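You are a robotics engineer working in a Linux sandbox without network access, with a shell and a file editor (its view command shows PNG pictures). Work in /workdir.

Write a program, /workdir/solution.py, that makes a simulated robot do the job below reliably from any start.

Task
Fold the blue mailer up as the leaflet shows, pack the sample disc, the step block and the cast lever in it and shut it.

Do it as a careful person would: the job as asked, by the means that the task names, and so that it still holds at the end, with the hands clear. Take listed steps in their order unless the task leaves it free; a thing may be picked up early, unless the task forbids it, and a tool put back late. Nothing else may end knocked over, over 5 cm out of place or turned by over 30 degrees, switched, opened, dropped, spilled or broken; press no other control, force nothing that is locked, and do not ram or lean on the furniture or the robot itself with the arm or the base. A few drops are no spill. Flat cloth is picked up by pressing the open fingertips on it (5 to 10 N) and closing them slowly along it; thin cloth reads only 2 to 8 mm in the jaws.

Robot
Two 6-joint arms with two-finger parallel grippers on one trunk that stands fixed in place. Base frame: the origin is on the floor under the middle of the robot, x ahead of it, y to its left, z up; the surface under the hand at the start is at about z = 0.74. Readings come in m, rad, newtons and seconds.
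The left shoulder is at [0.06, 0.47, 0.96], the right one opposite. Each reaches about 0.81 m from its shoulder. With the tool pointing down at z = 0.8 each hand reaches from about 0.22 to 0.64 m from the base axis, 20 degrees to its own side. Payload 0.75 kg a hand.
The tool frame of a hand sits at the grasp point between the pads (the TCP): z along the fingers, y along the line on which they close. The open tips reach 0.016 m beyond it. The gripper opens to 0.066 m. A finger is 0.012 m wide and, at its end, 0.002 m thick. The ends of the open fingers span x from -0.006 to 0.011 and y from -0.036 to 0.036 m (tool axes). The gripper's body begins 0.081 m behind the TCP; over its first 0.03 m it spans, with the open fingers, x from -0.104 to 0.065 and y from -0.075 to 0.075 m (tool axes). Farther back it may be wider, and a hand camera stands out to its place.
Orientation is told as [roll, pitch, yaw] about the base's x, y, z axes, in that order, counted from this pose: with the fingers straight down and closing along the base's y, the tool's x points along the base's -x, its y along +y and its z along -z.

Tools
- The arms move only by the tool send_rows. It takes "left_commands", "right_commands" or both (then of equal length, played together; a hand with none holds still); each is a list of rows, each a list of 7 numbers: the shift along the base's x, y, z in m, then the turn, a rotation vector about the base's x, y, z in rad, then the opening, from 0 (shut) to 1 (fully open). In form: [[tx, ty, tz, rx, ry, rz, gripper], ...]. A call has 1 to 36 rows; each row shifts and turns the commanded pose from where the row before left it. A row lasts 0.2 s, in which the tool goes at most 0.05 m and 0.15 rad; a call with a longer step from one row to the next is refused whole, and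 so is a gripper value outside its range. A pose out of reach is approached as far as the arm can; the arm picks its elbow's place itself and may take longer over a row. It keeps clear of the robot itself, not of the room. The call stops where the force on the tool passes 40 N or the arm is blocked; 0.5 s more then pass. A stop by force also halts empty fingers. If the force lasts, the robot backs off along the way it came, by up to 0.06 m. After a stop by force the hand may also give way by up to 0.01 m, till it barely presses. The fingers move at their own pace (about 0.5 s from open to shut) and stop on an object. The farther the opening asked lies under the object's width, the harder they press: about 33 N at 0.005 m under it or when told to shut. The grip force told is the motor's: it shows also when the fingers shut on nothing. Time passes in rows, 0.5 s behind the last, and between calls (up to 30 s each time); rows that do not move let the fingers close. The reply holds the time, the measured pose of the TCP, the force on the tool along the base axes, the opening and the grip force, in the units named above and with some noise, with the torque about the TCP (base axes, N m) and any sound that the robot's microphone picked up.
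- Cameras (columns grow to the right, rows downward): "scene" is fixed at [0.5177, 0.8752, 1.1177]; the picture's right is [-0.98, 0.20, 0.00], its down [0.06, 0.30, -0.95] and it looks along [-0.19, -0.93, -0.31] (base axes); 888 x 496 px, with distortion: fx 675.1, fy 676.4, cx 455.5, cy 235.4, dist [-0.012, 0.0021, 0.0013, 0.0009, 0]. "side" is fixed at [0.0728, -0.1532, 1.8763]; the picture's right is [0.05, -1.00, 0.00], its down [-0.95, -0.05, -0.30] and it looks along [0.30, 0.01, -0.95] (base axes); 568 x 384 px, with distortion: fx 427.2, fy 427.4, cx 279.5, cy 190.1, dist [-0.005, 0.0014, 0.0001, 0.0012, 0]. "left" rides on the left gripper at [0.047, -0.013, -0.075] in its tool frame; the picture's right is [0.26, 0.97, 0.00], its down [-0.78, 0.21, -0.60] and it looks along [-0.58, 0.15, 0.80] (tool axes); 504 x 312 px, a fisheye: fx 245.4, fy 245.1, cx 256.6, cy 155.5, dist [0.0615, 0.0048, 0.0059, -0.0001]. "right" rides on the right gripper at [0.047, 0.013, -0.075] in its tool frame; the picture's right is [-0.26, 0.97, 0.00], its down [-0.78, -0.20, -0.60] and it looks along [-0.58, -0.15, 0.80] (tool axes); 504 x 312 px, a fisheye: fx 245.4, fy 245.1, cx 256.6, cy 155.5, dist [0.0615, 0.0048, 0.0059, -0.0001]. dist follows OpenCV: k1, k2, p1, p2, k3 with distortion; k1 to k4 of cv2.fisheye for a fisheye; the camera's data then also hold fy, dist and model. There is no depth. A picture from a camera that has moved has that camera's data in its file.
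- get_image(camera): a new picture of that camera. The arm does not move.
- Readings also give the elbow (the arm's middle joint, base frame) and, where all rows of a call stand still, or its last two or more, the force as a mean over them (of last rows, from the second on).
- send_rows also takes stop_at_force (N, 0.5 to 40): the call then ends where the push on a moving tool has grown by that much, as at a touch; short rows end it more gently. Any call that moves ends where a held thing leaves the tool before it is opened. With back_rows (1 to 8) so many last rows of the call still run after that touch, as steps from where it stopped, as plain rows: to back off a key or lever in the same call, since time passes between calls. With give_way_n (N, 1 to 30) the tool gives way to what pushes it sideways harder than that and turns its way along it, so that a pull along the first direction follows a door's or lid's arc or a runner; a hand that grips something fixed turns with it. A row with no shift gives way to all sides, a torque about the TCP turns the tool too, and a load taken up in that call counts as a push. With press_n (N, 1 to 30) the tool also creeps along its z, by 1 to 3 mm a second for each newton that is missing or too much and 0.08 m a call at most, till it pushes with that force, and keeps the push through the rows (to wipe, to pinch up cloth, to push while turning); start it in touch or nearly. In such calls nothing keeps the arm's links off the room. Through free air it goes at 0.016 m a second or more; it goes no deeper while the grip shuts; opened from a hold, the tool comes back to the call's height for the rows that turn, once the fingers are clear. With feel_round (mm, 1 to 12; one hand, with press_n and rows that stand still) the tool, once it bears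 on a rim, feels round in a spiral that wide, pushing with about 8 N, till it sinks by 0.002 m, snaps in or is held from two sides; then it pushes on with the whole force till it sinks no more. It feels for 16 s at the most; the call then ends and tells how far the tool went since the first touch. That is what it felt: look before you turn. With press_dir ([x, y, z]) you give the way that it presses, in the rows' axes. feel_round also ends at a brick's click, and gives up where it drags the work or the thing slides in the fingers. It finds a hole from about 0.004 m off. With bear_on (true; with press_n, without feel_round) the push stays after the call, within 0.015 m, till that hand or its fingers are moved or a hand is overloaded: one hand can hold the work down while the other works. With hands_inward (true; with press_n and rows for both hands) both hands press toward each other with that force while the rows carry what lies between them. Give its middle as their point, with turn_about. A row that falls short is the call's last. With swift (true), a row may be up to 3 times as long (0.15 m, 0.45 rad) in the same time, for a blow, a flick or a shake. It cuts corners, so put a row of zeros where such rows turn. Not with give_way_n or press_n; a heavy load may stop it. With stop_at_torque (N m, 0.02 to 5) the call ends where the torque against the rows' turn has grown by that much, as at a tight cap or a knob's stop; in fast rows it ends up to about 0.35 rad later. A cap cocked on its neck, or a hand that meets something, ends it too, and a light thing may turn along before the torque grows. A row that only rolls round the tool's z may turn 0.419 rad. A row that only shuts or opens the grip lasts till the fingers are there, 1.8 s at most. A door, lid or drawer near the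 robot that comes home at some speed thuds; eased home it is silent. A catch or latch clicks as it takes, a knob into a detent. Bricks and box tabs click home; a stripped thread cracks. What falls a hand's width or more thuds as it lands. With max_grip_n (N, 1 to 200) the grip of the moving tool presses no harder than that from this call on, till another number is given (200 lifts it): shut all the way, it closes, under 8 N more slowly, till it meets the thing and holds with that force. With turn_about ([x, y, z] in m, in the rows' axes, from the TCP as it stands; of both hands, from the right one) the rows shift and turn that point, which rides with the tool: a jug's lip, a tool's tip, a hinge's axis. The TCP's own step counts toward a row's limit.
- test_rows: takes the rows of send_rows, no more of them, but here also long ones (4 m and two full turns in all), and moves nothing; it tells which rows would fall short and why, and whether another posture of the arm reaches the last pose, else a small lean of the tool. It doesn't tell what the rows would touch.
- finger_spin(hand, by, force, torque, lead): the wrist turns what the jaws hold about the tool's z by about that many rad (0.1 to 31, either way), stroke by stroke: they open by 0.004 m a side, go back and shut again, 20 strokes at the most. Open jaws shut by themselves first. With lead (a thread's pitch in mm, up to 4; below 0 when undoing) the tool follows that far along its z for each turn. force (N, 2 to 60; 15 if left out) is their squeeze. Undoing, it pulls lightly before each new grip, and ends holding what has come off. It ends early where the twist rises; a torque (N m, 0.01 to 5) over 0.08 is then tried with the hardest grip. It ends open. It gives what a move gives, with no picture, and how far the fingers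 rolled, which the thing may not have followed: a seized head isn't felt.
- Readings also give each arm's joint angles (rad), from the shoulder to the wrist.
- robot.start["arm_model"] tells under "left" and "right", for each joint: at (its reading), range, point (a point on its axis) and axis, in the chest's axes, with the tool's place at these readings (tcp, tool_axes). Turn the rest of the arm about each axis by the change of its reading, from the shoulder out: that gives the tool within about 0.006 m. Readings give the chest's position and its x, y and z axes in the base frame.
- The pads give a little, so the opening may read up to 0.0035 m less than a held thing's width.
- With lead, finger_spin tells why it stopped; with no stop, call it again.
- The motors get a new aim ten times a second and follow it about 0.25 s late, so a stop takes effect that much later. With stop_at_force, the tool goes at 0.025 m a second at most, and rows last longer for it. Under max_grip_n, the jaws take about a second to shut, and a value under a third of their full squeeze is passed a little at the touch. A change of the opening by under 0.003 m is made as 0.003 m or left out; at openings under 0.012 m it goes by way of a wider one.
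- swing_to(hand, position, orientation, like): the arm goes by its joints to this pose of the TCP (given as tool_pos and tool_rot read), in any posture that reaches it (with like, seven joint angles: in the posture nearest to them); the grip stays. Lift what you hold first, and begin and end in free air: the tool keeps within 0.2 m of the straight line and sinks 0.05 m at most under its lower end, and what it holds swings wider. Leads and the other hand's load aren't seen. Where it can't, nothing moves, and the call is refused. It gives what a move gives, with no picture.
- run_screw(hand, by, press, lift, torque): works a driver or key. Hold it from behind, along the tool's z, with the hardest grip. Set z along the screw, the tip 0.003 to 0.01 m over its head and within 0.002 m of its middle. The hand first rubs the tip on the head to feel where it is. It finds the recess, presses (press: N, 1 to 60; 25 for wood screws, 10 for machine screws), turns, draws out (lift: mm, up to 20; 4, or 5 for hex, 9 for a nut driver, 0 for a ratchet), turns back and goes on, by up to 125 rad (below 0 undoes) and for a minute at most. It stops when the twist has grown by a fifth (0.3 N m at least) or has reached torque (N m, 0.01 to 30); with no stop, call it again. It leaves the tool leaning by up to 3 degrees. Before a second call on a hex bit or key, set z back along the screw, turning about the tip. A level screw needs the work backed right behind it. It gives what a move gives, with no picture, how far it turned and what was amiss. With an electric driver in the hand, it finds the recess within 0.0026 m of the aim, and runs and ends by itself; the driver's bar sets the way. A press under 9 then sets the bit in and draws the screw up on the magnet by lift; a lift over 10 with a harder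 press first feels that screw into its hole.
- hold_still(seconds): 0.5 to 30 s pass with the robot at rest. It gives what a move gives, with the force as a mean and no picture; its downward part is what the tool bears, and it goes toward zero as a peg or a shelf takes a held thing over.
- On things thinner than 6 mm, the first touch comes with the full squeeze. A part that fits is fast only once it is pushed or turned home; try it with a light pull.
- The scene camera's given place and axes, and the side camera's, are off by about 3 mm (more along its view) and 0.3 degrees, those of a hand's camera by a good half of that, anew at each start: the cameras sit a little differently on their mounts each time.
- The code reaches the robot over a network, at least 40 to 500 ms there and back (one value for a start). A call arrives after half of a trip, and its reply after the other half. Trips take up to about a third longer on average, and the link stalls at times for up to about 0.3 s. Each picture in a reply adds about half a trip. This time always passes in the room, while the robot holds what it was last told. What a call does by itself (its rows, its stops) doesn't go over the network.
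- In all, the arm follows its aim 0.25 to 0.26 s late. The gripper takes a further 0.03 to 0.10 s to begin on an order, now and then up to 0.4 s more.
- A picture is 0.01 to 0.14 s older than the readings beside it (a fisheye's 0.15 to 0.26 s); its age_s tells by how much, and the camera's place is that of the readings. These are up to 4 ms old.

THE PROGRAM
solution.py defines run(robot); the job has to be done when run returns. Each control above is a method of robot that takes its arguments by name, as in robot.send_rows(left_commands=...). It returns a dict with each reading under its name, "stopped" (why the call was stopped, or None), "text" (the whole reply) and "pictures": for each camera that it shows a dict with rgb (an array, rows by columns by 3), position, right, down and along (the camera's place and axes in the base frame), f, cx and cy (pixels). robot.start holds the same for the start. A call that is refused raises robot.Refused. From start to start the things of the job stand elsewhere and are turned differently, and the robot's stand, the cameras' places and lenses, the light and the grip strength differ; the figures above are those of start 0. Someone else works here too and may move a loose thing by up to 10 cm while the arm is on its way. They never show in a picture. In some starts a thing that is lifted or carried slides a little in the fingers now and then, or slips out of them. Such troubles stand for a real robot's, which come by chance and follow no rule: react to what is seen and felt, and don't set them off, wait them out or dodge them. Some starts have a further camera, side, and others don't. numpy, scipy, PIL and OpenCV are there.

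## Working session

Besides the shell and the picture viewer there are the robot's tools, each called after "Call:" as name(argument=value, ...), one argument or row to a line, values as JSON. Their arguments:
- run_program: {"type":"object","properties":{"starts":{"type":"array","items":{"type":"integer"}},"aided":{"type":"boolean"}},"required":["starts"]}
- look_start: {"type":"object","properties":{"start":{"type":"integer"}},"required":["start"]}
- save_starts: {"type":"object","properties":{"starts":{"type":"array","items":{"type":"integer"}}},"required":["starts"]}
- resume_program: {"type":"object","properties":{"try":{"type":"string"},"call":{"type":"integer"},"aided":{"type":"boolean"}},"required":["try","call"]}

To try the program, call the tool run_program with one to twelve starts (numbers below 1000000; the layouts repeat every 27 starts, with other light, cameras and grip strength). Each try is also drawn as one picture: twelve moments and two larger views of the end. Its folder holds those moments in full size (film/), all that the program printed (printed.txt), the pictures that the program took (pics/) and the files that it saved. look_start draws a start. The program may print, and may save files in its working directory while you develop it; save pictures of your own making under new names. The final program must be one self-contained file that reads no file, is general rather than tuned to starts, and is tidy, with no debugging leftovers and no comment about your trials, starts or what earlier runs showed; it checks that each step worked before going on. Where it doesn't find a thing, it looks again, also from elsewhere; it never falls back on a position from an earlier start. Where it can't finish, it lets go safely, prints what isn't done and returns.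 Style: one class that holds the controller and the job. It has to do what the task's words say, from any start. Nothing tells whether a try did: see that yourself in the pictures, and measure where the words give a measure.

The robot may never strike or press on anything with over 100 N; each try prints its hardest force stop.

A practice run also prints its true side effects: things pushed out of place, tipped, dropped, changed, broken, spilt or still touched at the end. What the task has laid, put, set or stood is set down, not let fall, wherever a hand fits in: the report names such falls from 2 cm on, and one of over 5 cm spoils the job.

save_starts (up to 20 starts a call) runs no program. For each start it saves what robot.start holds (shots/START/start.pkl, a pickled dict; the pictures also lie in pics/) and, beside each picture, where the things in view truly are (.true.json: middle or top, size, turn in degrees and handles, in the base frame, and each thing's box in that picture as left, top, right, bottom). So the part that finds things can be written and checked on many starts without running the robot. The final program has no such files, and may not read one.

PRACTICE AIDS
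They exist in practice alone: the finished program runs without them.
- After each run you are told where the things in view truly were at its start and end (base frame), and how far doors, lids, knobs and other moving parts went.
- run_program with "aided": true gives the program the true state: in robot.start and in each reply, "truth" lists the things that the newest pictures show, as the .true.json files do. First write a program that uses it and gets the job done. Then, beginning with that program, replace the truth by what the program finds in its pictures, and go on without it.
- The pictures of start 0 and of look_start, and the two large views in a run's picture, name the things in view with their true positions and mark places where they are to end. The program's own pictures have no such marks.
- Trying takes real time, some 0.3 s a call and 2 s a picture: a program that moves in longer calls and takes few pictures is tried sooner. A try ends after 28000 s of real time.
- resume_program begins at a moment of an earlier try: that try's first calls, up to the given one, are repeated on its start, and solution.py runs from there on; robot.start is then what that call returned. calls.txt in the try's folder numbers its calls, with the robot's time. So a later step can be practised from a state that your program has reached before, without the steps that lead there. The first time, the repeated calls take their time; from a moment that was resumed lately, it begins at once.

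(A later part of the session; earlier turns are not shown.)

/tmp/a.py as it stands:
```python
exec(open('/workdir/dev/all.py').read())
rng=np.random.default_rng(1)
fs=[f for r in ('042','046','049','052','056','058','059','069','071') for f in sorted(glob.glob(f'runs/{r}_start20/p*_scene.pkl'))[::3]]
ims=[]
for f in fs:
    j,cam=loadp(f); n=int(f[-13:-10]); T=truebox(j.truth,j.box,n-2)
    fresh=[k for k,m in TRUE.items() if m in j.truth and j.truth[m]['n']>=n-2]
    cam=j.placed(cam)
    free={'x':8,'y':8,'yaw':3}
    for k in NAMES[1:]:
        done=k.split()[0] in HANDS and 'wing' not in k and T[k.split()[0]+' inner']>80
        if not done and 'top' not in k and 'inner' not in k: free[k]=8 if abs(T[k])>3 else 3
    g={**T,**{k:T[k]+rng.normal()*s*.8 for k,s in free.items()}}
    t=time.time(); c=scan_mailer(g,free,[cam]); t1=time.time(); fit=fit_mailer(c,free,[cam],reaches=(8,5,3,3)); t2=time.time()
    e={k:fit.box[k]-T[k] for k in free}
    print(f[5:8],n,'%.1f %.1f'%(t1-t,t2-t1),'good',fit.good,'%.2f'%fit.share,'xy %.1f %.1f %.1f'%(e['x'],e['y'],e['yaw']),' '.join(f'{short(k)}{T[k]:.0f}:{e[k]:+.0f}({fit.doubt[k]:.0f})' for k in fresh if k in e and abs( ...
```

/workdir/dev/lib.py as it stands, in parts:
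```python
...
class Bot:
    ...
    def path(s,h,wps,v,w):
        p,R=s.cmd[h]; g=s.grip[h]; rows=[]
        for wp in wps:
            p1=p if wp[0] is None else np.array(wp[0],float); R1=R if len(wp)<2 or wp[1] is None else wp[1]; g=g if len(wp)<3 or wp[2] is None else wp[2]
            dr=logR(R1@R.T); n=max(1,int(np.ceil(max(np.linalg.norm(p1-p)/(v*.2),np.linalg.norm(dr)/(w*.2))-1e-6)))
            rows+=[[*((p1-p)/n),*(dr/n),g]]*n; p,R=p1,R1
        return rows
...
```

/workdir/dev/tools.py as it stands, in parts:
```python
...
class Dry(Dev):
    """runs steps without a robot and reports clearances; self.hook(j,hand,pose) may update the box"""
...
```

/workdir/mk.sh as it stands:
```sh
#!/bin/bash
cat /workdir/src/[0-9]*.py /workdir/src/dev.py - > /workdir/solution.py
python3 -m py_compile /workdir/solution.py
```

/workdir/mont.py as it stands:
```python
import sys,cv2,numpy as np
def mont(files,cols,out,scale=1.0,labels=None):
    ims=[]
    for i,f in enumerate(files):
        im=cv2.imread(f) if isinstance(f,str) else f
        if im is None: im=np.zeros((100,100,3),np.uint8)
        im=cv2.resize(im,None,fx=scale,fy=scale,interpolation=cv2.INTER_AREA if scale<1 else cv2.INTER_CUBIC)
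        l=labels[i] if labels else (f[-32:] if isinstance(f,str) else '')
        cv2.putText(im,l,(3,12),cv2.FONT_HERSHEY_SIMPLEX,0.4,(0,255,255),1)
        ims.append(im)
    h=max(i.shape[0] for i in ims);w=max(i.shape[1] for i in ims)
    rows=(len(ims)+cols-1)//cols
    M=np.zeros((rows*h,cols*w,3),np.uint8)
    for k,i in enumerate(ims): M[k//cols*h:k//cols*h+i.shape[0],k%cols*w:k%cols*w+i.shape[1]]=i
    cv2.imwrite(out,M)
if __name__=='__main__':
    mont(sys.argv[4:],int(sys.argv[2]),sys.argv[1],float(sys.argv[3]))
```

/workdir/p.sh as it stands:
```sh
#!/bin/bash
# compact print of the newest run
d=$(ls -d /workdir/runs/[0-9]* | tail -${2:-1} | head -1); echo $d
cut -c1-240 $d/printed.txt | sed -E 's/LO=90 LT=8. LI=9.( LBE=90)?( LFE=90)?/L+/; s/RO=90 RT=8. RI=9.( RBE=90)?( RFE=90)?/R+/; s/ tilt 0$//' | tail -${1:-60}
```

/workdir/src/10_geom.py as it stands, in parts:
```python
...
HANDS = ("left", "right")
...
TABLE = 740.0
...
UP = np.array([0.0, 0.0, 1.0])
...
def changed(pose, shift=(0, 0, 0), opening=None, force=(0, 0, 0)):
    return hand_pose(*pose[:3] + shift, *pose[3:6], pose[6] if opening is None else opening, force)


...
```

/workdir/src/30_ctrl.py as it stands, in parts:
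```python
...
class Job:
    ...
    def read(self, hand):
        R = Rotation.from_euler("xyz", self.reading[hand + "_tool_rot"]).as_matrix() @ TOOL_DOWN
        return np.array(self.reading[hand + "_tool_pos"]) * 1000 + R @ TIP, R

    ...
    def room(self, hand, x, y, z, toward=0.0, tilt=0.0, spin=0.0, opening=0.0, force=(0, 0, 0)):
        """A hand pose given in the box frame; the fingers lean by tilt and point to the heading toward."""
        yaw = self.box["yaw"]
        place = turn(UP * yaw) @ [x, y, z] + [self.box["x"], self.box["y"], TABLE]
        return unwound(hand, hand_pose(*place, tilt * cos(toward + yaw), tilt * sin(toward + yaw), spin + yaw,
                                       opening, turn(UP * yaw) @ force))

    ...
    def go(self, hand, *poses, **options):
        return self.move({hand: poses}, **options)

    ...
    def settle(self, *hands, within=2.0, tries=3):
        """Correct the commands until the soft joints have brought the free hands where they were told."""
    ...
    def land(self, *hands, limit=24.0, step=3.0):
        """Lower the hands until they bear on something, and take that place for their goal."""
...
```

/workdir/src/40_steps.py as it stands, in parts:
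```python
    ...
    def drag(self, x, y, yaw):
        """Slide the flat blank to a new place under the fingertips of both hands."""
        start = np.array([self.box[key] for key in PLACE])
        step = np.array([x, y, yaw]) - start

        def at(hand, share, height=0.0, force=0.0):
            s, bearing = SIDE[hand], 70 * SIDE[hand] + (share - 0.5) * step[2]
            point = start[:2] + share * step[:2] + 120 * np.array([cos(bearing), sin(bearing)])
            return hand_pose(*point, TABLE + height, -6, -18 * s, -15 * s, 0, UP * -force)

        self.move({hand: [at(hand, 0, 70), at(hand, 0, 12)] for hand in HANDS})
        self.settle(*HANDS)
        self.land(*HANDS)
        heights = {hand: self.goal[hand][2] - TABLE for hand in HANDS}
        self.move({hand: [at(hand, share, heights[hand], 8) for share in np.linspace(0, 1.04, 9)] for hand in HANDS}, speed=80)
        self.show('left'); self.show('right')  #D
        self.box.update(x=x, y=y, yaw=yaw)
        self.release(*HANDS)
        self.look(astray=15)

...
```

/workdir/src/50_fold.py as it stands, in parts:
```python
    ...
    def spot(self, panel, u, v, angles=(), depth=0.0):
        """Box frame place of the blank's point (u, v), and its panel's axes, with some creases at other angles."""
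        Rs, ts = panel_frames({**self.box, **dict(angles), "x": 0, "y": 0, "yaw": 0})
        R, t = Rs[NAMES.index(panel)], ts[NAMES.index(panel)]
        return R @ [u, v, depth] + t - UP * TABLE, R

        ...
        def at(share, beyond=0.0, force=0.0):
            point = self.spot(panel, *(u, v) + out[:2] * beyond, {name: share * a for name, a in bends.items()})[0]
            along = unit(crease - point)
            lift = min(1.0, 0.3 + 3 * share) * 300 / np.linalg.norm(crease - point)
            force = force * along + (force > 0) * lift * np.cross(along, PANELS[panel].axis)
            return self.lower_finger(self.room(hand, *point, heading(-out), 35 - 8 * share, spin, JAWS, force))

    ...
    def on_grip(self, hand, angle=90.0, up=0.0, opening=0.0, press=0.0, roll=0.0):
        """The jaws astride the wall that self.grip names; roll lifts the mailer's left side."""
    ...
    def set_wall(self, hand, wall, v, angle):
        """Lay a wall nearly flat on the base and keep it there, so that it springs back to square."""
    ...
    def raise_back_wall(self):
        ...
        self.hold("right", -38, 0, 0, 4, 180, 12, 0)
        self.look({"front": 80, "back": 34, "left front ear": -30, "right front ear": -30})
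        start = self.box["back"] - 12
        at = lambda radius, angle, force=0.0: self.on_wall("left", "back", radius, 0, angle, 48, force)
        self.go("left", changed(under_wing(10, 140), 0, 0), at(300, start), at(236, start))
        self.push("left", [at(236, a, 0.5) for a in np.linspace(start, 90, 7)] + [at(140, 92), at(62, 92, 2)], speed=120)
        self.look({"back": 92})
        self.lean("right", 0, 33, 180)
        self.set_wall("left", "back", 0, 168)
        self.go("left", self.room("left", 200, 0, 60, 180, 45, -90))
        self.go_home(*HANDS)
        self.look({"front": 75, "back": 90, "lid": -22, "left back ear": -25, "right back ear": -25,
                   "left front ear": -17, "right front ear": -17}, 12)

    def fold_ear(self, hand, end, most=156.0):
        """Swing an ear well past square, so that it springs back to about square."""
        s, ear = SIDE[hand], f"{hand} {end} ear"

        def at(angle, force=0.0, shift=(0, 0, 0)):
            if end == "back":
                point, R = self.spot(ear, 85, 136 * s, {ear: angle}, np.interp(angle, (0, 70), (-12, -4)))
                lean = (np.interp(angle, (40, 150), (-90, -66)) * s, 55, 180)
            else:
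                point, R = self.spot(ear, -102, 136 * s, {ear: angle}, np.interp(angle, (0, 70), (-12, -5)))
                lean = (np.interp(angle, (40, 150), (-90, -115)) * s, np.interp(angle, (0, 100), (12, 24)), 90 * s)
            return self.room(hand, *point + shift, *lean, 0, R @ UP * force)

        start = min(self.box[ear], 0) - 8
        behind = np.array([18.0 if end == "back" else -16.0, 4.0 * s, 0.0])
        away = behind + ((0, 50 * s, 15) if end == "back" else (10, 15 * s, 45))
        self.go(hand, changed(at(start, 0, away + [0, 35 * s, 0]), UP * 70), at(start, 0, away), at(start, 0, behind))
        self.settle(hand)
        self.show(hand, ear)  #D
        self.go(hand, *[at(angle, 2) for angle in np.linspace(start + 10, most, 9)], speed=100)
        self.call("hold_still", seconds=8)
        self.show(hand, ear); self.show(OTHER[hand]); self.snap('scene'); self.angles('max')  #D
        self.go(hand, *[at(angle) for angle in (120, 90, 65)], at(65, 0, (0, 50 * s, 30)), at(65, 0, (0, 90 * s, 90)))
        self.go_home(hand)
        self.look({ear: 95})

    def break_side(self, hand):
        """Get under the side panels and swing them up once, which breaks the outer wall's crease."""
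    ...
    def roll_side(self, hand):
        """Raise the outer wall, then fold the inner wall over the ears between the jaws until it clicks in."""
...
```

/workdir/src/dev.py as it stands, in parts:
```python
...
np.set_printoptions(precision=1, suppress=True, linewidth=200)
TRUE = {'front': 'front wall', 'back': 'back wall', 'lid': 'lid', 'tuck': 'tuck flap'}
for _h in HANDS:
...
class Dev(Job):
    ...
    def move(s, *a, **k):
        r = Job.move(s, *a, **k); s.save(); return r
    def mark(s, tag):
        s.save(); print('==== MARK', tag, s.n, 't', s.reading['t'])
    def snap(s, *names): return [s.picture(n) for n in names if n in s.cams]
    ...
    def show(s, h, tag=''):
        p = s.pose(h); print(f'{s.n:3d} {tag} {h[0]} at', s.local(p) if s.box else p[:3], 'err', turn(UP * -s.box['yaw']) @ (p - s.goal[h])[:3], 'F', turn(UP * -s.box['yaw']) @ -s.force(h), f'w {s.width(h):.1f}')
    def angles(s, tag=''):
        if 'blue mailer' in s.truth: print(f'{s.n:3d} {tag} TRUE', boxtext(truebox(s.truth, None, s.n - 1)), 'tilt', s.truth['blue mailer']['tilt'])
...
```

Call:
run_program(
  starts=[0,5],
  aided=true,
)

```text
start 0: the program ran to its end; ended at 619 s after 425 calls; force stops 1, the hardest at 41 N; side effects: labbox front is still touched; labbox left front ear is still touched; picture: runs/072_start0/film.png
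truly, at the start (base frame, m): blue mailer middle [0.281, 0.065, 0.741], turned -86.0 degrees; sample disc middle [0.59, 0.192, 0.748], turned -117.0 degrees; blue mailer inside top [0.285, 0.065, 0.743], turned -86.0 degrees; step block middle [0.525, 0.305, 0.748], turned -134.0 degrees; cast lever middle [0.506, -0.288, 0.748], turned 172.0 degrees; blue mailer left lid wing middle [0.463, 0.191, 0.741], turned to 0.0 degrees (shut 90.0, open 0.0); blue mailer left back ear middle [0.366, 0.194, 0.741], turned to 0.0 degrees (shut 90.0, open 0.0); blue mailer right wall top middle [0.294, -0.106, 0.741], turned to 0.0 degrees (shut 90.0, open 0.0); blue mailer right inner wall middle [0.297, -0.143, 0.741], turned to 0.0 degrees (shut 90.0, open 0.0); blue mailer left inner wall middle [0.266, 0.272, 0.741], turned to 0.0 degrees (shut 90.0, open 0.0); blue mailer right outer wall middle [0.291, -0.068, 0.741], turned to 0.0 degrees (shut 90.0, open 0.0); blue mailer left wall top middle [0.268, 0.235, 0.741], turned to 0.0 degrees (shut 90.0, open 0.0); blue mailer right back ear middle [0.385, -0.051, 0.741], turned to 0.0 degrees (shut 90.0, open 0.0); blue mailer left outer wall middle [0.271, 0.197, 0.741], turned to 0.0 degrees (shut 90.0, open 0.0); blue mailer right front ear middle [0.196, -0.065, 0.741], turned to -0.0 degrees (shut 90.0, open 0.0); blue mailer lid middle [0.471, 0.079, 0.741], turned to -0.0 degrees (shut 90.0, open 0.0)
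truly, at the end (base frame, m): blue mailer middle [0.35, -0.014, 0.742], turned -111.0 degrees; sample disc middle [0.328, 0.439, 0.748], turned 59.0 degrees; blue mailer inside top [0.354, -0.015, 0.743], turned -111.0 degrees; step block middle [0.425, 0.438, 0.748], turned 1.0 degrees; cast lever middle [0.419, -0.44, 0.748], turned -1.0 degrees; blue mailer left front ear middle [0.355, 0.101, 0.774], turned to 58.6 degrees (shut 90.0, open 0.0); blue mailer left outer wall middle [0.397, 0.11, 0.742], turned to 0.1 degrees (shut 90.0, open 0.0); blue mailer front wall middle [0.294, 0.008, 0.776], turned to 92.1 degrees (shut 90.0, open 0.0); blue mailer right front ear middle [0.242, -0.102, 0.775], turned to -18.7 degrees (shut 90.0, open 0.0); blue mailer left wall top middle [0.411, 0.146, 0.743], turned to 17.0 degrees (shut 90.0, open 0.0); blue mailer left back ear middle [0.454, 0.078, 0.775], turned to 1.5 degrees (shut 90.0, open 0.0); blue mailer left inner wall middle [0.423, 0.179, 0.753], turned to -1.6 degrees (shut 90.0, open 0.0); blue mailer left lid wing middle [0.457, 0.064, 0.871], turned to 22.9 degrees (shut 90.0, open 0.0); blue mailer right outer wall middle [0.302, -0.138, 0.742], turned to 0.5 degrees (shut 90.0, open 0.0); blue mailer right wall top middle [0.289, -0.174, 0.742], turned to 0.5 degrees (shut 90.0, open 0.0); blue mailer back wall middle [0.411, -0.037, 0.776], turned to 83.4 degrees (shut 90.0, open 0.0)
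truly, parts that move: blue mailer left lid wing turns from 90 (shut) to 0 (open) degrees: 0 at the start, 0 to 48.4 on the way, 22.9 at the end; blue mailer left back ear turns from 90 (shut) to 0 (open) degrees: 0 at the start, -69.1 to 12.9 on the way, 1.5 at the end; blue mailer right wall top turns from 90 (shut) to 0 (open) degrees: 0 at the start, -0.1 to 0.5 on the way, 0.5 at the end; blue mailer right inner wall turns from 90 (shut) to 0 (open) degrees: 0 at the start, -0.1 to 0.1 on the way, -0.1 at the end; blue mailer left inner wall turns from 90 (shut) to 0 (open) degrees: 0 at the start, -1.6 to 3.4 on the way, -1.6 at the end; blue mailer right outer wall turns from 90 (shut) to 0 (open) degrees: 0 at the start, 0 to 2.9 on the way, 0.5 at the end; blue mailer left wall top turns from 90 (shut) to 0 (open) degrees: 0 at the start, 0 to 22.1 on the way, 17 at the end; blue mailer right back ear turns from 90 (shut) to 0 (open) degrees: 0 at the start, -69.1 to 0.2 on the way, -37.9 at the end
39,80.0) front=75 back=159 lid=-10 LBE=-69 LFE=-18 RBE=-69 tilt 0
342 look (389,37,80.0) front=75 back=97 lid=-5 LBE=-38 LFE=-17 RBE=-38 RFE=-17
==== MARK raise_back_wall 342 t 474.1
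357 look (358,-5,-15.0) front=89 back=93 lid=-5 LBE=-38 LFE=-20 RBE=-38 RFE=-18
==== MARK B 362 t 502.0
367 look (354,-5,-15.0) front=90 back=92 lid=-5 LBE=-38 LFE=-20 RBE=-38 RFE=-18
369 left front ear l at [-108.2  130.    41. ] err [-0.8  0.2 -0.7] F [-2.2  1.3  1.2] w 0.0
371 left front ear l at [-45.4  58.7  38.5] err [-4.9 -0.9 -3.5] F [ 0.2 -0.8 -0.8] w 0.0
371  r at [-57.  -60.5  48. ] err [0.7 0.4 0.1] F [  0.6   1.  -10.7] w 1.7
372 max TRUE (354,-5,-15.0) front=90 back=92 lid=-5 LBE=-38 LFE=171 RFE=-18 tilt 0
379 look (354,-5,-15.0) front=90 back=92 lid=-5 LBE=-38 LFE=102 RBE=-38 RFE=-18
384 left back ear l at [118.8 121.4  28.1] err [2.3 2.7 1.8] F [-8.6 -2.6  0.2] w 0.0
386 left back ear l at [61.7 79.1 32.5] err [21.4 19.9  8.4] F [ -3.5 -11.2  -3.7] w 0.0
386  r at [-65.3 -61.2  48.2] err [-7.7 -0.3  0.3] F [  3.8   7.1 -15.7] w 2.3
387 max TRUE (340,6,-8.0) front=90 back=113 lid=-11 LO=-4 LT=2 LBE=13 LFE=102 LW=32 RO=2 RFE=-19 tilt 1
395 look (347,-2,-14.0) front=90 back=97 lid=-6 LBE=95 LFE=102 RBE=-38 RFE=-19
==== MARK ears 395 t 573.1
401 lifted TRUE (342,-3,-14.0) front=86 back=94 lid=-6 RO=3 RBE=-38 RFE=-19 tilt 6
408 look (341,-4,-14.0) front=90 back=93 lid=-6 LO=2 LT=4 LI=3 LBE=2 LFE=102 RBE=-38 RFE=-19
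409  l at [-11.1  84.5 151.2] err [-3.1 -0.9 -2.6] F [ 1.9 -1.3 -1. ] w 66.0
410 max TRUE (342,-3,-14.0) front=90 back=88 lid=-6 LBE=2 LFE=102 LW=15 RBE=-38 RFE=-19 tilt 0
415 look (342,-3,-14.0) front=90 back=88 lid=-6 LO=40 LT=22 LBE=2 LFE=102 LW=15 RBE=-38 RFE=-19
==== MARK broken 415 t 598.1
419  l at [ 27.5 113.5  36.5] err [41.5 29.8 26.1] F [  1.6 -14.4 -25.8] w 34.0
420 low TRUE (348,-14,-22.0) front=91 back=82 LT=17 LI=-2 LBE=2 LFE=81 LW=48 RFE=-19 tilt 0
421  l at [ 25.5 118.6  35.9] err [39.5 23.7 26.1] F [ -7.7  -8.3 -19.7] w 0.7
422 shut TRUE (348,-14,-22.0) front=91 back=82 LT=17 LI=-2 LBE=2 LFE=59 LW=47 RFE=-19 tilt 0
   # 423 ['stopped in row 7 (left hand): the force on the tool passed its limit at 41 N (the readings are from after the stop); the commanded pose is now the measured one']
TROUBLE stopped in row 7 (left hand): the force on the tool passed its limit at 41 N (the readings are from after the stop); the commanded pose is now the measured one
425  TRUE (350,-14,-21.0) front=92 back=83 LT=17 LI=-2 LBE=2 LFE=59 LW=23 RFE=-19 tilt 0

start 5: the program ran to its end; ended at 412 s after 278 calls; force stops 0; side effects: none; picture: runs/072_start5/film.png
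truly, at the start (base frame, m): blue mailer middle [0.252, -0.059, 0.741], turned -108.0 degrees; sample disc middle [0.588, 0.117, 0.748], turned -151.0 degrees; blue mailer inside top [0.256, -0.06, 0.743], turned -108.0 degrees; step block middle [0.39, 0.221, 0.748], turned 66.0 degrees; cast lever middle [0.37, -0.346, 0.748], turned 21.0 degrees; blue mailer right lid wing middle [0.4, -0.224, 0.741], turned to 0.0 degrees (shut 90.0, open 0.0); blue mailer lid middle [0.434, -0.117, 0.741], turned to -0.0 degrees (shut 90.0, open 0.0); blue mailer right back ear middle [0.305, -0.204, 0.741], turned to 0.0 degrees (shut 90.0, open 0.0); blue mailer back wall middle [0.344, -0.088, 0.741], turned to -0.0 degrees (shut 90.0, open 0.0); blue mailer tuck flap middle [0.52, -0.144, 0.741], turned to -0.0 degrees (shut 90.0, open 0.0); blue mailer left inner wall middle [0.315, 0.139, 0.741], turned to 0.0 degrees (shut 90.0, open 0.0); blue mailer left wall top middle [0.304, 0.104, 0.741], turned to 0.0 degrees (shut 90.0, open 0.0); blue mailer right outer wall middle [0.212, -0.186, 0.741], turned to 0.0 degrees (shut 90.0, open 0.0); blue mailer left outer wall middle [0.293, 0.068, 0.741], turned to 0.0 degrees (shut 90.0, open 0.0); blue mailer left lid wing middle [0.468, -0.009, 0.741], turned to 0.0 degrees (shut 90.0, open 0.0); blue mailer right wall top middle [0.2, -0.222, 0.741], turned to 0.0 degrees (shut 90.0, open 0.0)
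truly, at the end (base frame, m): blue mailer middle [0.364, 0.057, 0.742], turned -18.0 degrees; sample disc middle [0.339, 0.437, 0.748], turned 30.0 degrees; blue mailer inside top [0.366, 0.061, 0.743], turned -18.0 degrees; step block middle [0.436, 0.435, 0.748], turned 0.0 degrees; cast lever middle [0.434, -0.442, 0.748], turned 0.0 degrees; blue mailer left lid wing middle [0.315, 0.274, 0.742], turned to 0.1 degrees (shut 90.0, open 0.0); blue mailer tuck flap middle [0.449, 0.325, 0.742], turned to 0.0 degrees (shut 90.0, open 0.0); blue mailer lid middle [0.422, 0.239, 0.741], turned to 0.0 degrees (shut 90.0, open 0.0); blue mailer left back ear middle [0.276, 0.185, 0.742], turned to 0.1 degrees (shut 90.0, open 0.0); blue mailer back wall middle [0.393, 0.149, 0.742], turned to -0.0 degrees (shut 90.0, open 0.0); blue mailer right lid wing middle [0.53, 0.205, 0.742], turned to 0.2 degrees (shut 90.0, open 0.0); blue mailer left outer wall middle [0.238, 0.098, 0.742], turned to -0.0 degrees (shut 90.0, open 0.0); blue mailer left wall top middle [0.202, 0.109, 0.742], turned to 0.1 degrees (shut 90.0, open 0.0); blue mailer left inner wall middle [0.166, 0.12, 0.742], turned to 0.0 degrees (shut 90.0, open 0.0); leaflet middle [0.653, -0.439, 0.873], turned -91.0 degrees; blue mailer right back ear middle [0.51, 0.111, 0.742], turned to 0.1 degrees (shut 90.0, open 0.0)
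truly, parts that move: blue mailer right lid wing turns from 90 (shut) to 0 (open) degrees: 0 at the start, 0 to 0.2 on the way, 0.2 at the end; blue mailer lid turns from 90 (shut) to 0 (open) degrees: -0 at the start, -0 to -0 on the way, 0 at the end; blue mailer right back ear turns from 90 (shut) to 0 (open) degrees: 0 at the start, 0 to 0.1 on the way, 0.1 at the end; blue mailer back wall turns from 90 (shut) to 0 (open) degrees: -0 at the start, -0 to -0 on the way, -0 at the end; blue mailer tuck flap turns from 90 (shut) to 0 (open) degrees: -0 at the start, -0 to -0 on the way, 0 at the end; blue mailer left inner wall turns from 90 (shut) to 0 (open) degrees: 0 at the start, 0 to 0 on the way, 0 at the end; blue mailer left wall top turns from 90 (shut) to 0 (open) degrees: 0 at the start, 0 to 0.1 on the way, 0.1 at the end; blue mailer right outer wall turns from 90 (shut) to 0 (open) degrees: 0 at the start, 0 to 0 on the way, 0 at the end
1.7, -3. ]), 'right': array([ 0. , -0.3,  0.4,  1. , -0.6,  2.4])}
 34  TRUE (252,-59,-18.0)  tilt 0
==== MARK survey 34 t 62.8
parts {'disc': ([270.0, 268.0], 46, 0), 'block': ([50.0, 308.0], 83, 0), 'lever': ([201.0, -239.0], 38, 0)}
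 46 lever r at [ 200.5 -239.     4.4] err [-0.3  0.3  1.4] F [-1.  -0.8 -6. ] w 29.7
 54 set r at [ 289.7 -309.1    4.5] err [0. 0. 0.] F [  4.3   2.1 -14.1] w 29.7
 67 block l at [ 53.9 306.9   5.3] err [ 4.2 -0.6  2.3] F [ 0.9  0.5 -6.5] w 29.1
 75 set l at [ 22.5 527.7   4.4] err [0. 0. 0.] F [  4.9   0.9 -10.9] w 29.1
 92 drawn l at [194.1 338.6  18.7] err [-2.2 -4.4  1.4] F [-3.3  1.8 -1.1] w 0.0
101 disc l at [191.5 342.5   7.8] err [1.8 0.3 4.8] F [ 0.3 -0.4 -7.2] w 48.4
108 set l at [-73.  498.1   8. ] err [0. 0. 0.] F [  2.    0.9 -14.3] w 48.2
==== MARK clear_table 113 t 185.6
120  l at [ 12.2 271.5   7.7] err [ 2.2 -6.8  5.5] F [-2.5  1.6  1.7] w 0.0
120  r at [130.8  88.    3.2] err [-0.6 -0.4 -0.1] F [  3.7   8.9 -19.5] w 0.0
128 look (372,101,-8.0) 
138  l at [-81.9  84.5   6.4] err [2.3 0.5 4.9] F [-3.4  1.3  2. ] w 0.0
138  r at [ 61.8 -81.8   3.2] err [-3.4  3.2  0.3] F [ 4.8  7.2 -9.9] w 0.0
146 look (410,127,6.0) 
157  l at [-92.6  81.3   5.8] err [3.  1.5 4.7] F [-1.7  2.2  2. ] w 0.0
157  r at [ -12.2 -123.     3.2] err [-7.2  3.7 -0.2] F [  6.6   4.6 -10. ] w 0.0
165 look (404,123,15.0) 
176  l at [-62.4  96.7   4.2] err [2.3 1.9 2.9] F [-1.4  1.5  2.1] w 0.0
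176  r at [ -32.7 -124.1    3.3] err [-6.5  3.3  0.1] F [  7.3   4.2 -11.6] w 0.0
184 look (385,113,27.0) 
196  l at [ -6.6 102.1   2.4] err [2.5 1.4 1.1] F [-1.9  3.5  2.3] w 0.0
196  r at [ -47.9 -117.1    3.3] err [-5.   5.2  0.2] F [ 7.1  1.4 -8.5] w 0.0
204 look (369,101,36.0) 
214  l at [38.3 92.9  2.3] err [ 2.9 -1.8  1.1] F [-1.1  2.9  1. ] w 0.0
214  r at [ -54.4 -106.     2.9] err [-3.5  7.7 -0.4] F [  8.    1.3 -10.5] w 0.0
222 look (359,98,42.0) 
232  l at [61.4 77.2  3.5] err [ 2.1 -3.4  2.4] F [-0.1  2.5  0.7] w 0.0
232  r at [ -61.8 -102.7    3.3] err [-2.4  8.5  0.1] F [ 7.5 -0.8 -7.7] w 0.0
240 look (356,96,45.0) 
250  l at [73.2 73.7  2.1] err [ 4.1 -0.2  0.5] F [-2.8  3.2 -1.5] w 0.0
250  r at [ -64.3 -106.     3.6] err [0.4 1.8 0.5] F [ 0.9 -0.4 -3. ] w 0.0
258 look (337,87,55.0) 
268  l at [96.   0.9  2.1] err [3.5 0.4 0.4] F [-0.4 -2.9 -1.1] w 0.0
268  r at [ -44.8 -157.7    3.3] err [ 4.  17.6  0.3] F [ 2.2 -3.3 -5.8] w 0.0
276 look (364,57,72.0) 
TROUBLE the blank could not be slid into place
278  TRUE (364,57,72.0)  tilt 0
```

```bash
cd /workdir; grep -vE ' (l|r) at .* w 0.0$' runs/072_start0/printed.txt | cut -c1-170 | sed -n '1,45p'; grep -A12 'MARK place_blank' runs/072_start0/printed.txt | cut -c1-170 | grep ' at '; python3 -c "
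from mont import mont
import inspect; print(inspect.signature(mont))"; ls runs/072_start0/p38[5-9]*.png
```

```text
survey 2732 0.94 (285,65,4.6)  {'left': array([ 1.2,  0.1,  0. , -2.3, -0.3,  1.9]), 'right': array([ 0.9,  0.2, -0. , -2.3, -1.9, -3.2])}
 34  TRUE (281,65,4.0)  tilt 0
==== MARK survey 34 t 55.1
parts {'disc': ([314.0, 102.0], 58, 0), 'block': ([259.0, 220.0], 41, 0), 'lever': ([192.0, -369.0], -13, 0)}
 46 block l at [258.5 220.5   3.9] err [-0.1  0.5  0.9] F [ 0.2 -0.7 -4.7] w 29.0
 53 set l at [173.9 362.3   4.7] err [0. 0. 0.] F [ 2.3 -0.7 -7.7] w 29.0
 66 lever r at [ 194.2 -367.6    5.5] err [2.6 1.8 2.5] F [ 0.8  0.4 -4.3] w 29.0
 73 set r at [ 102.2 -514.9    5.2] err [0. 0. 0.] F [  2.5   0.9 -11.3] w 29.0
 87 disc l at [315.4 102.6   4.5] err [1.2 0.5 1.5] F [ 0.8 -0.7 -0.6] w 48.5
 95 set l at [ 75.2 370.2   5.2] err [0. 0. 0.] F [  1.6  -0.8 -17.4] w 48.2
==== MARK clear_table 100 t 154.0
118 look (330,83,26.0) 
135 look (357,104,41.0) 
154 look (348,94,48.0) 
173 look (337,85,55.0) 
191 look (390,66,73.0) 
210 look (383,57,78.0) 
228 look (379,49,81.0) 
==== MARK place_blank 228 t 299.1
240 look (380,48,81.0) 
247 table r at [-107.5   22.9   20.4] err [0. 0. 0.] F [ 6.8 -2.8 -7.9] w 66.0
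248 slid r at [-100.    45.    20.4] err [0.4 7.1 0. ] F [ 7.3  2.5 -6. ] w 66.0
   slip [ 2.8 20.  -0.5] [ 1.7 10.7 -0.7]
249 lift r at [-54.7  47.6  76.7] err [13.8  2.6  5.2] F [ 2.4 -0.8 -0.2] w 66.0
249  TRUE (384,55,81.0) front=16 tilt 0
254 look (384,55,81.0) front=16
260 max TRUE (387,59,82.0) front=156 LFE=-60 RFE=-60 tilt 0
270 look (387,59,82.0) front=93 LFE=-15 RFE=-15
==== MARK raise_front_wall 270 t 364.4
300 look (389,59,81.0) front=92 back=5 lid=3 LFE=-33 RFE=-33 RW=3
301 pass 1 TRUE (389,59,81.0) front=92 back=91 lid=8 LFE=-33 RFE=-33 RW=7 tilt 0
318 look (389,59,81.0) front=80 back=34 LFE=-32 RFE=-34
   # 319 ['left hand out of reach, approached as far as the arm can: row 1 (row 1: joint 2 at its end (1 is at the shoulder); short by 0.022 m and 0.0 rad)']
324 look (390,59,81.0) front=80 back=92 LFE=-32 RFE=-34
329 alone TRUE (387,46,81.0) front=75 back=140 lid=-4 LBE=-8 LFE=-18 RBE=-8 tilt 0
333 max TRUE (391,39,80.0) front=75 back=159 lid=-10 LBE=-69 LFE=-18 RBE=-69 tilt 0
342 look (389,37,80.0) front=75 back=97 lid=-5 LBE=-38 LFE=-17 RBE=-38 RFE=-17
==== MARK raise_back_wall 342 t 474.1
357 look (358,-5,-15.0) front=89 back=93 lid=-5 LBE=-38 LFE=-20 RBE=-38 RFE=-18
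==== MARK B 362 t 502.0
367 look (354,-5,-15.0) front=90 back=92 lid=-5 LBE=-38 LFE=-20 RBE=-38 RFE=-18
371  r at [-57.  -60.5  48. ] err [0.7 0.4 0.1] F [  0.6   1.  -10.7] w 1.7
372 max TRUE (354,-5,-15.0) front=90 back=92 lid=-5 LBE=-38 LFE=171 RFE=-18 tilt 0
379 look (354,-5,-15.0) front=90 back=92 lid=-5 LBE=-38 LFE=102 RBE=-38 RFE=-18
386  r at [-65.3 -61.2  48.2] err [-7.7 -0.3  0.3] F [  3.8   7.1 -15.7] w 2.3
247 table r at [-107.5   22.9   20.4] err [0. 0. 0.] F [ 6.8 -2.8 -7.9] w 66.0
248 slid r at [-100.    45.    20.4] err [0.4 7.1 0. ] F [ 7.3  2.5 -6. ] w 66.0
249 lift r at [-54.7  47.6  76.7] err [13.8  2.6  5.2] F [ 2.4 -0.8 -0.2] w 66.0
249  l at [20.4 27.   1.7] err [ 0.3 -3.6 -0.1] F [ -5.1   0.1 -12.7] w 0.0
258  r at [-6.6 19.4 25.9] err [  3.9 -10.6  -0.9] F [-1.   2.2 -9.6] w 0.0
258  l at [16.2 27.9  1.5] err [ 3.6 -5.6 -0.3] F [ -3.9  -0.8 -16.2] w 0.0
(files, cols, out, scale=1.0, labels=None)
runs/072_start0/p387_scene.png
```

```bash
cd /workdir; python3 -c "
from mont import mont
mont(['runs/072_start0/p387_scene.png','runs/072_start0/p378_scene.png','runs/072_start0/p376_left.png','runs/072_start0/p377_right.png'],2,'v/a.png')"; cat mont.py
```

```text
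import sys,cv2,numpy as np
def mont(files,cols,out,scale=1.0,labels=None):
    ims=[]
    for i,f in enumerate(files):
        im=cv2.imread(f) if isinstance(f,str) else f
        if im is None: im=np.zeros((100,100,3),np.uint8)
        im=cv2.resize(im,None,fx=scale,fy=scale,interpolation=cv2.INTER_AREA if scale<1 else cv2.INTER_CUBIC)
        l=labels[i] if labels else (f[-32:] if isinstance(f,str) else '')
        cv2.putText(im,l,(3,12),cv2.FONT_HERSHEY_SIMPLEX,0.4,(0,255,255),1)
        ims.append(im)
    h=max(i.shape[0] for i in ims);w=max(i.shape[1] for i in ims)
    rows=(len(ims)+cols-1)//cols
    M=np.zeros((rows*h,cols*w,3),np.uint8)
    for k,i in enumerate(ims): M[k//cols*h:k//cols*h+i.shape[0],k%cols*w:k%cols*w+i.shape[1]]=i
    cv2.imwrite(out,M)
if __name__=='__main__':
    mont(sys.argv[4:],int(sys.argv[2]),sys.argv[1],float(sys.argv[3]))
```

View /workdir/v/a.png

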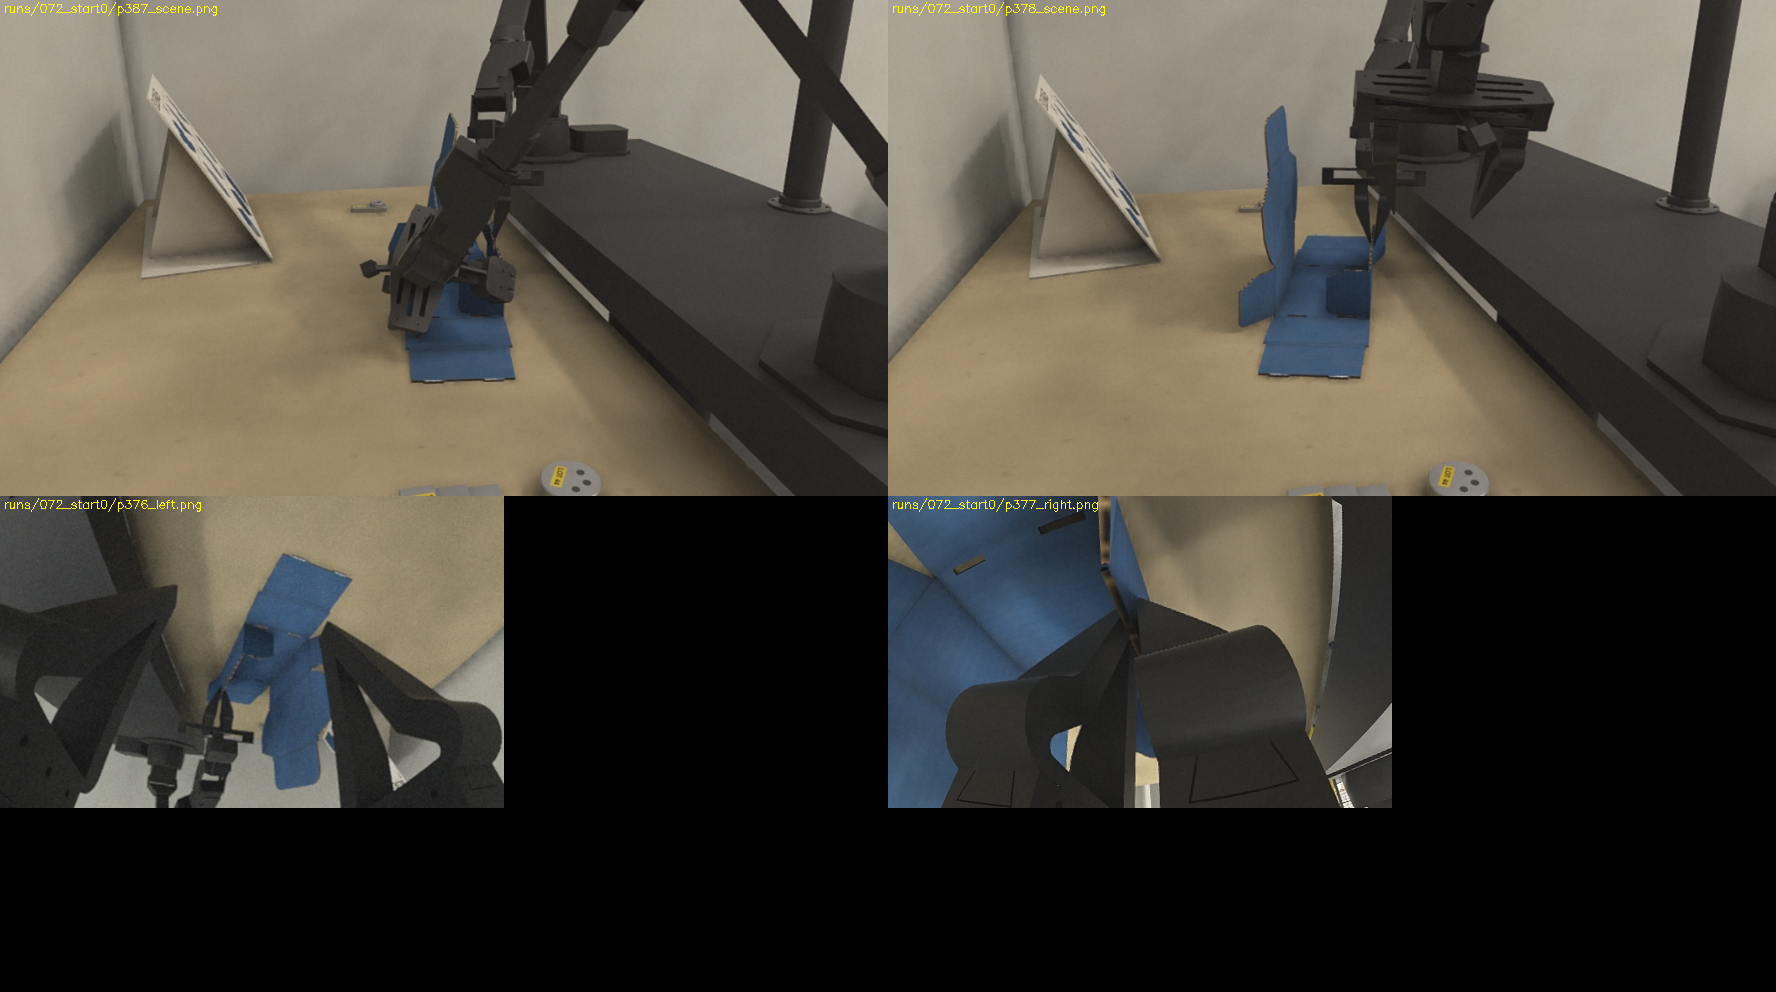

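```bash
cd /workdir; python3 - <<'EOF'
p='/workdir/src/40_steps.py'; s=open(p).read()
s=s.replace('''        def at(hand, share, height=0.0, force=0.0):''','''        def at(hand, share, height):''')
s=s.replace('''-15 * s, 0, UP * -force)''','''-15 * s)''')
s=s.replace('''        self.land(*HANDS)
        heights = {hand: self.goal[hand][2] - TABLE for hand in HANDS}
        self.move({hand: [at(hand, share, heights[hand], 8) for share in np.linspace(0, 1.04, 9)] for hand in HANDS}, speed=80)
        self.show('left'); self.show('right')  #D
''','''        self.move({hand: [at(hand, 0, -2)] for hand in HANDS}, speed=60)
        self.move({hand: [at(hand, share, -2) for share in (0, 0, 0, 0, *np.linspace(0, 1.04, 9))] for hand in HANDS},
                  speed=60, press_n=8, press_dir=[0, 0, -1])
        self.show('left'); self.show('right')  #D
''')
open(p,'w').write(s)
p='/workdir/src/50_fold.py'; s=open(p).read()
s=s.replace('''                point, R = self.spot(ear, 85, 136 * s, {ear: angle}, np.interp(angle, (0, 70), (-12, -4)))
                lean = (np.interp(angle, (40, 150), (-90, -66)) * s, 55, 180)''','''                u, v, depth, tilt = (np.interp(angle, (5, 70), ends) for ends in ((69, 85), (143, 136), (-9, -4), (46, 55)))
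                point, R = self.spot(ear, u, v * s, {ear: angle}, depth)
                lean = (np.interp(angle, (40, 150), (-90, -66)) * s, tilt, 180)''')
s=s.replace("def fold_ear(self, hand, end, most=156.0):","def fold_ear(self, hand, end):")
s=s.replace("np.linspace(start + 10, most, 9)","np.linspace(start + 10, 156 if end == \"back\" else 148, 12)")
s=s.replace('self.set_wall("left", "back", 0, 168)','self.set_wall("left", "back", 0, 164)')
open(p,'w').write(s)
p='/workdir/src/dev.py'; s=open(p).read()
s=s.replace("TRUE = {'front'","""def print(*a, _p=print, **k):
    if os.path.basename(sys.argv[0]) in ('d.py', 'a.py', 'b.py', 'c.py', '-', '-c'): return _p(*a, **k)
    with open('log.txt', 'a') as f: _p(*a, file=f)
TRUE = {'front'""",1)
open(p,'w').write(s)
EOF
sed -i 's#$d/printed.txt#$d/log.txt#' p.sh
cat > /tmp/d.py <<'EOF'
exec(open('/workdir/dev/all.py').read())
Dry.mark=Dry.restart=Dry.rebase=lambda *a:None
def look(s,e=(),astray=0): s.box.update(e)
Dry.look=look
j=Dry(354,-5,-15,front=90,back=92,lid=-5,LBE=-38,RBE=-38,LFE=100,RFE=-17); j.lim=10
j.grip=("front", -62, (0, 14), 90); j.goal['right']=j.on_grip('right')
j.fold_ear('left','back')
EOF
python3 /tmp/d.py 2>&1 | cut -c1-130 | sed -E 's/ f\/(L|R)(BE):-?[0-9]+//g; s/ f\/table:[0-9]+//' | head -70
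./mk.sh <<'EOF'
def run(robot):
    j=Dev(robot,('072_start0',379))
    try:
        j.fold_ear('left','back'); j.mark('ears'); j.break_side('left'); j.mark('broken'); g=j.grip; j.roll_side('left'); j.mark('rolled')
    except Trouble as t: print('TROUBLE',t); j.snap('scene','side'); j.angles()
EOF
```

```text
l [120 211  95]  
l [120 176  25]  
l [120 126  10] 
l [ 97 129  10]  rail/LW:-1
l [ 85 138  10]  rail/LW:5
l [ 71 143   9]  f/LO:6 rail/LW:10
l [ 56 142  12]  f/LO:8
l [ 42 136  15]  
l [ 31 126  19]  
l [ 24 114  23]  rail/LI:9
l [ 20 102  23]  rail/LI:8
l [20 89 23]  rail/LI:7 rail/table:10
l [24 77 24]  f/LFE:4 rail/LI:6 rail/table:9
l [31 67 24]  f/LFE:-0 rail/LT:9 rail/LI:6 rail/table:9
l [40 59 24]  f/LFE:2 rail/LO:8 rail/LT:7 rail/LI:7 rail/table:9
l [23 78 24]  f/LFE:2 rail/LI:6 rail/table:9
l [20 99 23]  rail/LI:7 rail/table:10
l [ 25 117  22]  rail/LI:10
l [ 25 167  52]  
l [ 25 207 112]  
l [-112  327  210]  
```

```bash
cd /workdir; sed -i 's/((69, 85), (143, 136), (-9, -4), (46, 55))/((70, 85), (143, 136), (-9, -4), (50, 55))/' src/50_fold.py; python3 /tmp/d.py 2>&1 | cut -c1-130 | sed -E 's/ f\/(L|R)(BE):-?[0-9]+//g; s/ f\/table:[0-9]+//' | head -8; sed -n '/^def run(robot)/,$p' solution.py > /tmp/run.txt; ./mk.sh < /tmp/run.txt
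```

```text
l [120 211  96]  
l [120 176  26]  
l [120 126  11] 
l [ 97 129  11]  rail/LW:4
l [ 85 138  11] 
l [ 71 143  10]  f/LO:7
l [ 56 142  12]  f/LO:8
l [ 42 136  16]  
```

Call:
resume_program(
  try="072_start0",
  call=379,
  aided=true,
)

```text
start 0: the program ran to its end; ended at 624 s after 50 calls; force stops 1, the hardest at 40 N; side effects: labbox is still touched; labbox front is still touched; picture: runs/073_start0/film.png
truly, at the start (base frame, m): blue mailer middle [0.281, 0.065, 0.741], turned -86.0 degrees; sample disc middle [0.59, 0.192, 0.748], turned -117.0 degrees; blue mailer inside top [0.285, 0.065, 0.743], turned -86.0 degrees; step block middle [0.525, 0.305, 0.748], turned -134.0 degrees; cast lever middle [0.506, -0.288, 0.748], turned 172.0 degrees; blue mailer left lid wing middle [0.463, 0.191, 0.741], turned to 0.0 degrees (shut 90.0, open 0.0); blue mailer left back ear middle [0.366, 0.194, 0.741], turned to 0.0 degrees (shut 90.0, open 0.0); blue mailer right wall top middle [0.294, -0.106, 0.741], turned to 0.0 degrees (shut 90.0, open 0.0); blue mailer right inner wall middle [0.297, -0.143, 0.741], turned to 0.0 degrees (shut 90.0, open 0.0); blue mailer left inner wall middle [0.266, 0.272, 0.741], turned to 0.0 degrees (shut 90.0, open 0.0); blue mailer right outer wall middle [0.291, -0.068, 0.741], turned to 0.0 degrees (shut 90.0, open 0.0); blue mailer left wall top middle [0.268, 0.235, 0.741], turned to 0.0 degrees (shut 90.0, open 0.0); blue mailer right back ear middle [0.385, -0.051, 0.741], turned to 0.0 degrees (shut 90.0, open 0.0); blue mailer left outer wall middle [0.271, 0.197, 0.741], turned to 0.0 degrees (shut 90.0, open 0.0); blue mailer right front ear middle [0.196, -0.065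, 0.741], turned to -0.0 degrees (shut 90.0, open 0.0); blue mailer lid middle [0.471, 0.079, 0.741], turned to -0.0 degrees (shut 90.0, open 0.0)
truly, at the end (base frame, m): blue mailer middle [0.343, -0.008, 0.742], turned -106.0 degrees; sample disc middle [0.328, 0.439, 0.748], turned 59.0 degrees; blue mailer inside top [0.347, -0.009, 0.743], turned -106.0 degrees; step block middle [0.425, 0.438, 0.748], turned 1.0 degrees; cast lever middle [0.419, -0.44, 0.748], turned -1.0 degrees; blue mailer left front ear middle [0.337, 0.093, 0.774], turned to 89.3 degrees (shut 90.0, open 0.0); blue mailer left outer wall middle [0.38, 0.12, 0.742], turned to 0.7 degrees (shut 90.0, open 0.0); blue mailer front wall middle [0.285, 0.008, 0.776], turned to 90.6 degrees (shut 90.0, open 0.0); blue mailer right front ear middle [0.243, -0.106, 0.775], turned to -18.6 degrees (shut 90.0, open 0.0); blue mailer left wall top middle [0.389, 0.154, 0.746], turned to 72.1 degrees (shut 90.0, open 0.0); blue mailer left inner wall middle [0.392, 0.164, 0.782], turned to 1.0 degrees (shut 90.0, open 0.0); blue mailer left back ear middle [0.439, 0.092, 0.775], turned to 2.8 degrees (shut 90.0, open 0.0); blue mailer right outer wall middle [0.307, -0.136, 0.742], turned to 0.4 degrees (shut 90.0, open 0.0); blue mailer back wall middle [0.407, -0.026, 0.776], turned to 83.0 degrees (shut 90.0, open 0.0); blue mailer right wall top middle [0.297, -0.173, 0.742], turned to 0.5 degrees (shut 90.0, open 0.0); blue mailer left lid wing middle [0.448, 0.079, 0.87], turned to 15.0 degrees (shut 90.0, open 0.0)
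truly, parts that move: blue mailer left lid wing turns from 90 (shut) to 0 (open) degrees: 0 at the start, 0 to 38 on the way, 15 at the end; blue mailer left back ear turns from 90 (shut) to 0 (open) degrees: 0 at the start, -69.1 to 32.7 on the way, 2.8 at the end; blue mailer right wall top turns from 90 (shut) to 0 (open) degrees: 0 at the start, -0.1 to 0.5 on the way, 0.5 at the end; blue mailer right inner wall turns from 90 (shut) to 0 (open) degrees: 0 at the start, -0.1 to 0.1 on the way, -0.1 at the end; blue mailer left inner wall turns from 90 (shut) to 0 (open) degrees: 0 at the start, -0.8 to 7.7 on the way, 1 at the end; blue mailer right outer wall turns from 90 (shut) to 0 (open) degrees: 0 at the start, 0 to 2.8 on the way, 0.4 at the end; blue mailer left wall top turns from 90 (shut) to 0 (open) degrees: 0 at the start, 0 to 123.5 on the way, 72.1 at the end; blue mailer right back ear turns from 90 (shut) to 0 (open) degrees: 0 at the start, -69.1 to 0.2 on the way, -38.2 at the end
```

```bash
cd /workdir; ./p.sh
```

```text
/workdir/runs/073_start0
resumed; hands differ by [-0.3  0.3  0.2] [-0.1 -0.   0.1]
384 left back ear l at [118.9 123.5  11.6] err [-1.2 -2.2  0.2] F [-3.9  0.1  2.1] w 0.0
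386 left back ear l at [ 81.9 109.9  38.1] err [41.6 50.7 13.9] F [ -3.3 -16.   -7.5] w 0.0
386  r at [-55.4 -64.   48.3] err [ 2.2 -3.   0.4] F [  2.6  10.2 -18. ] w 2.3
387 max TRUE (358,-15,-21.0) front=91 back=103 LO=-7 LT=4 LI=2 LBE=33 LFE=102 LW=28 RO=3 RFE=-19 tilt 2
395 look (349,-4,-15.0) front=90 back=96 lid=-6 LBE=95 LFE=102 RBE=-38 RFE=-19
==== MARK ears 395 t 573.2
401 lifted TRUE (344,-5,-15.0) front=85 back=94 lid=-6 LFE=102 RO=3 RFE=-19 tilt 7
407 look (343,-7,-15.0) front=90 back=92 lid=-6 LO=2 LT=5 LI=4 LBE=4 LFE=102 RBE=-38 RFE=-19
408  l at [-10.   79.9 151.4] err [-2.  -4.1 -2.5] F [ 3.1 -1.1 -0.1] w 66.0
409 max TRUE (343,-6,-15.0) front=90 back=83 lid=-6 LBE=4 LFE=102 LW=15 RBE=-38 RFE=-19
414 look (343,-6,-15.0) front=90 back=83 lid=-6 LT=22 LBE=4 LFE=102 LW=15 RBE=-38 RFE=-19
==== MARK broken 414 t 597.5
   # 420 ['left hand out of reach, approached as far as the arm can: row 18 (row 18: the arm would meet the other arm; short by 0.004 m and 0.087 rad)']
420  l at [-31.3  49.5  23.9] err [0. 0. 0.] F [ 2.1 -3.9 -1. ] w 50.2
421 low TRUE (343,-9,-16.0) front=90 back=83 LT=72 LBE=3 LFE=136 LW=15 RFE=-19
422  l at [-14.7  94.3   9. ] err [-0.7 -0.6 -0.8] F [ 2.5 -4.9 -1.8] w 2.3
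423 shut TRUE (343,-8,-16.0) front=90 back=83 LT=72 LBE=3 LFE=90 LW=15 RFE=-19
424  l at [-14.1  95.4   7.4] err [-0.1  0.5 -2.4] F [ -1.2  -2.  -25.3] w 2.3
0.0 72.3 1.0 tab 189.41 75.02
   # 427 ['stopped in row 1 (left hand): the force on the tool passed its limit at 40 N (the readings are from after the stop); the commanded pose is now the measured one']
TROUBLE stopped in row 1 (left hand): the force on the tool passed its limit at 40 N (the readings are from after the stop); the commanded pose is now the measured one
429  TRUE (343,-8,-16.0) front=91 back=83 LT=72 LBE=3 LFE=89 LW=15 RFE=-19
```

```bash
cd /workdir; ./mk.sh <<'EOF'
def run(robot):
    j=self=Dev(robot,('072_start0',379)); hand='left'; s=1; ear='left back ear'
    def at(angle, force=0.0, shift=(0, 0, 0)):
        u, v, depth, tilt = (np.interp(angle, (5, 70), ends) for ends in ((70, 85), (143, 136), (-9, -4), (50, 55)))
        point, R = self.spot(ear, u, v * s, {ear: angle}, depth)
        lean = (np.interp(angle, (40, 150), (-90, -66)) * s, tilt, 180)
        return self.room(hand, *point + shift, *lean, 0, R @ UP * force)
    start=-46; behind=np.array([18.,4,0]); away=behind+(0,50,15)
    self.go(hand, changed(at(start, 0, away + [0, 35 * s, 0]), UP * 70), at(start, 0, away), at(start, 0, behind)); self.settle(hand)
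    for a in (-36,-20,-5,10,25,40,55,70,90):
        j.go(hand,at(a,2),speed=100); j.show(hand,a); j.snap('side','scene'); j.angles()
EOF
```

```text
(no output)
```

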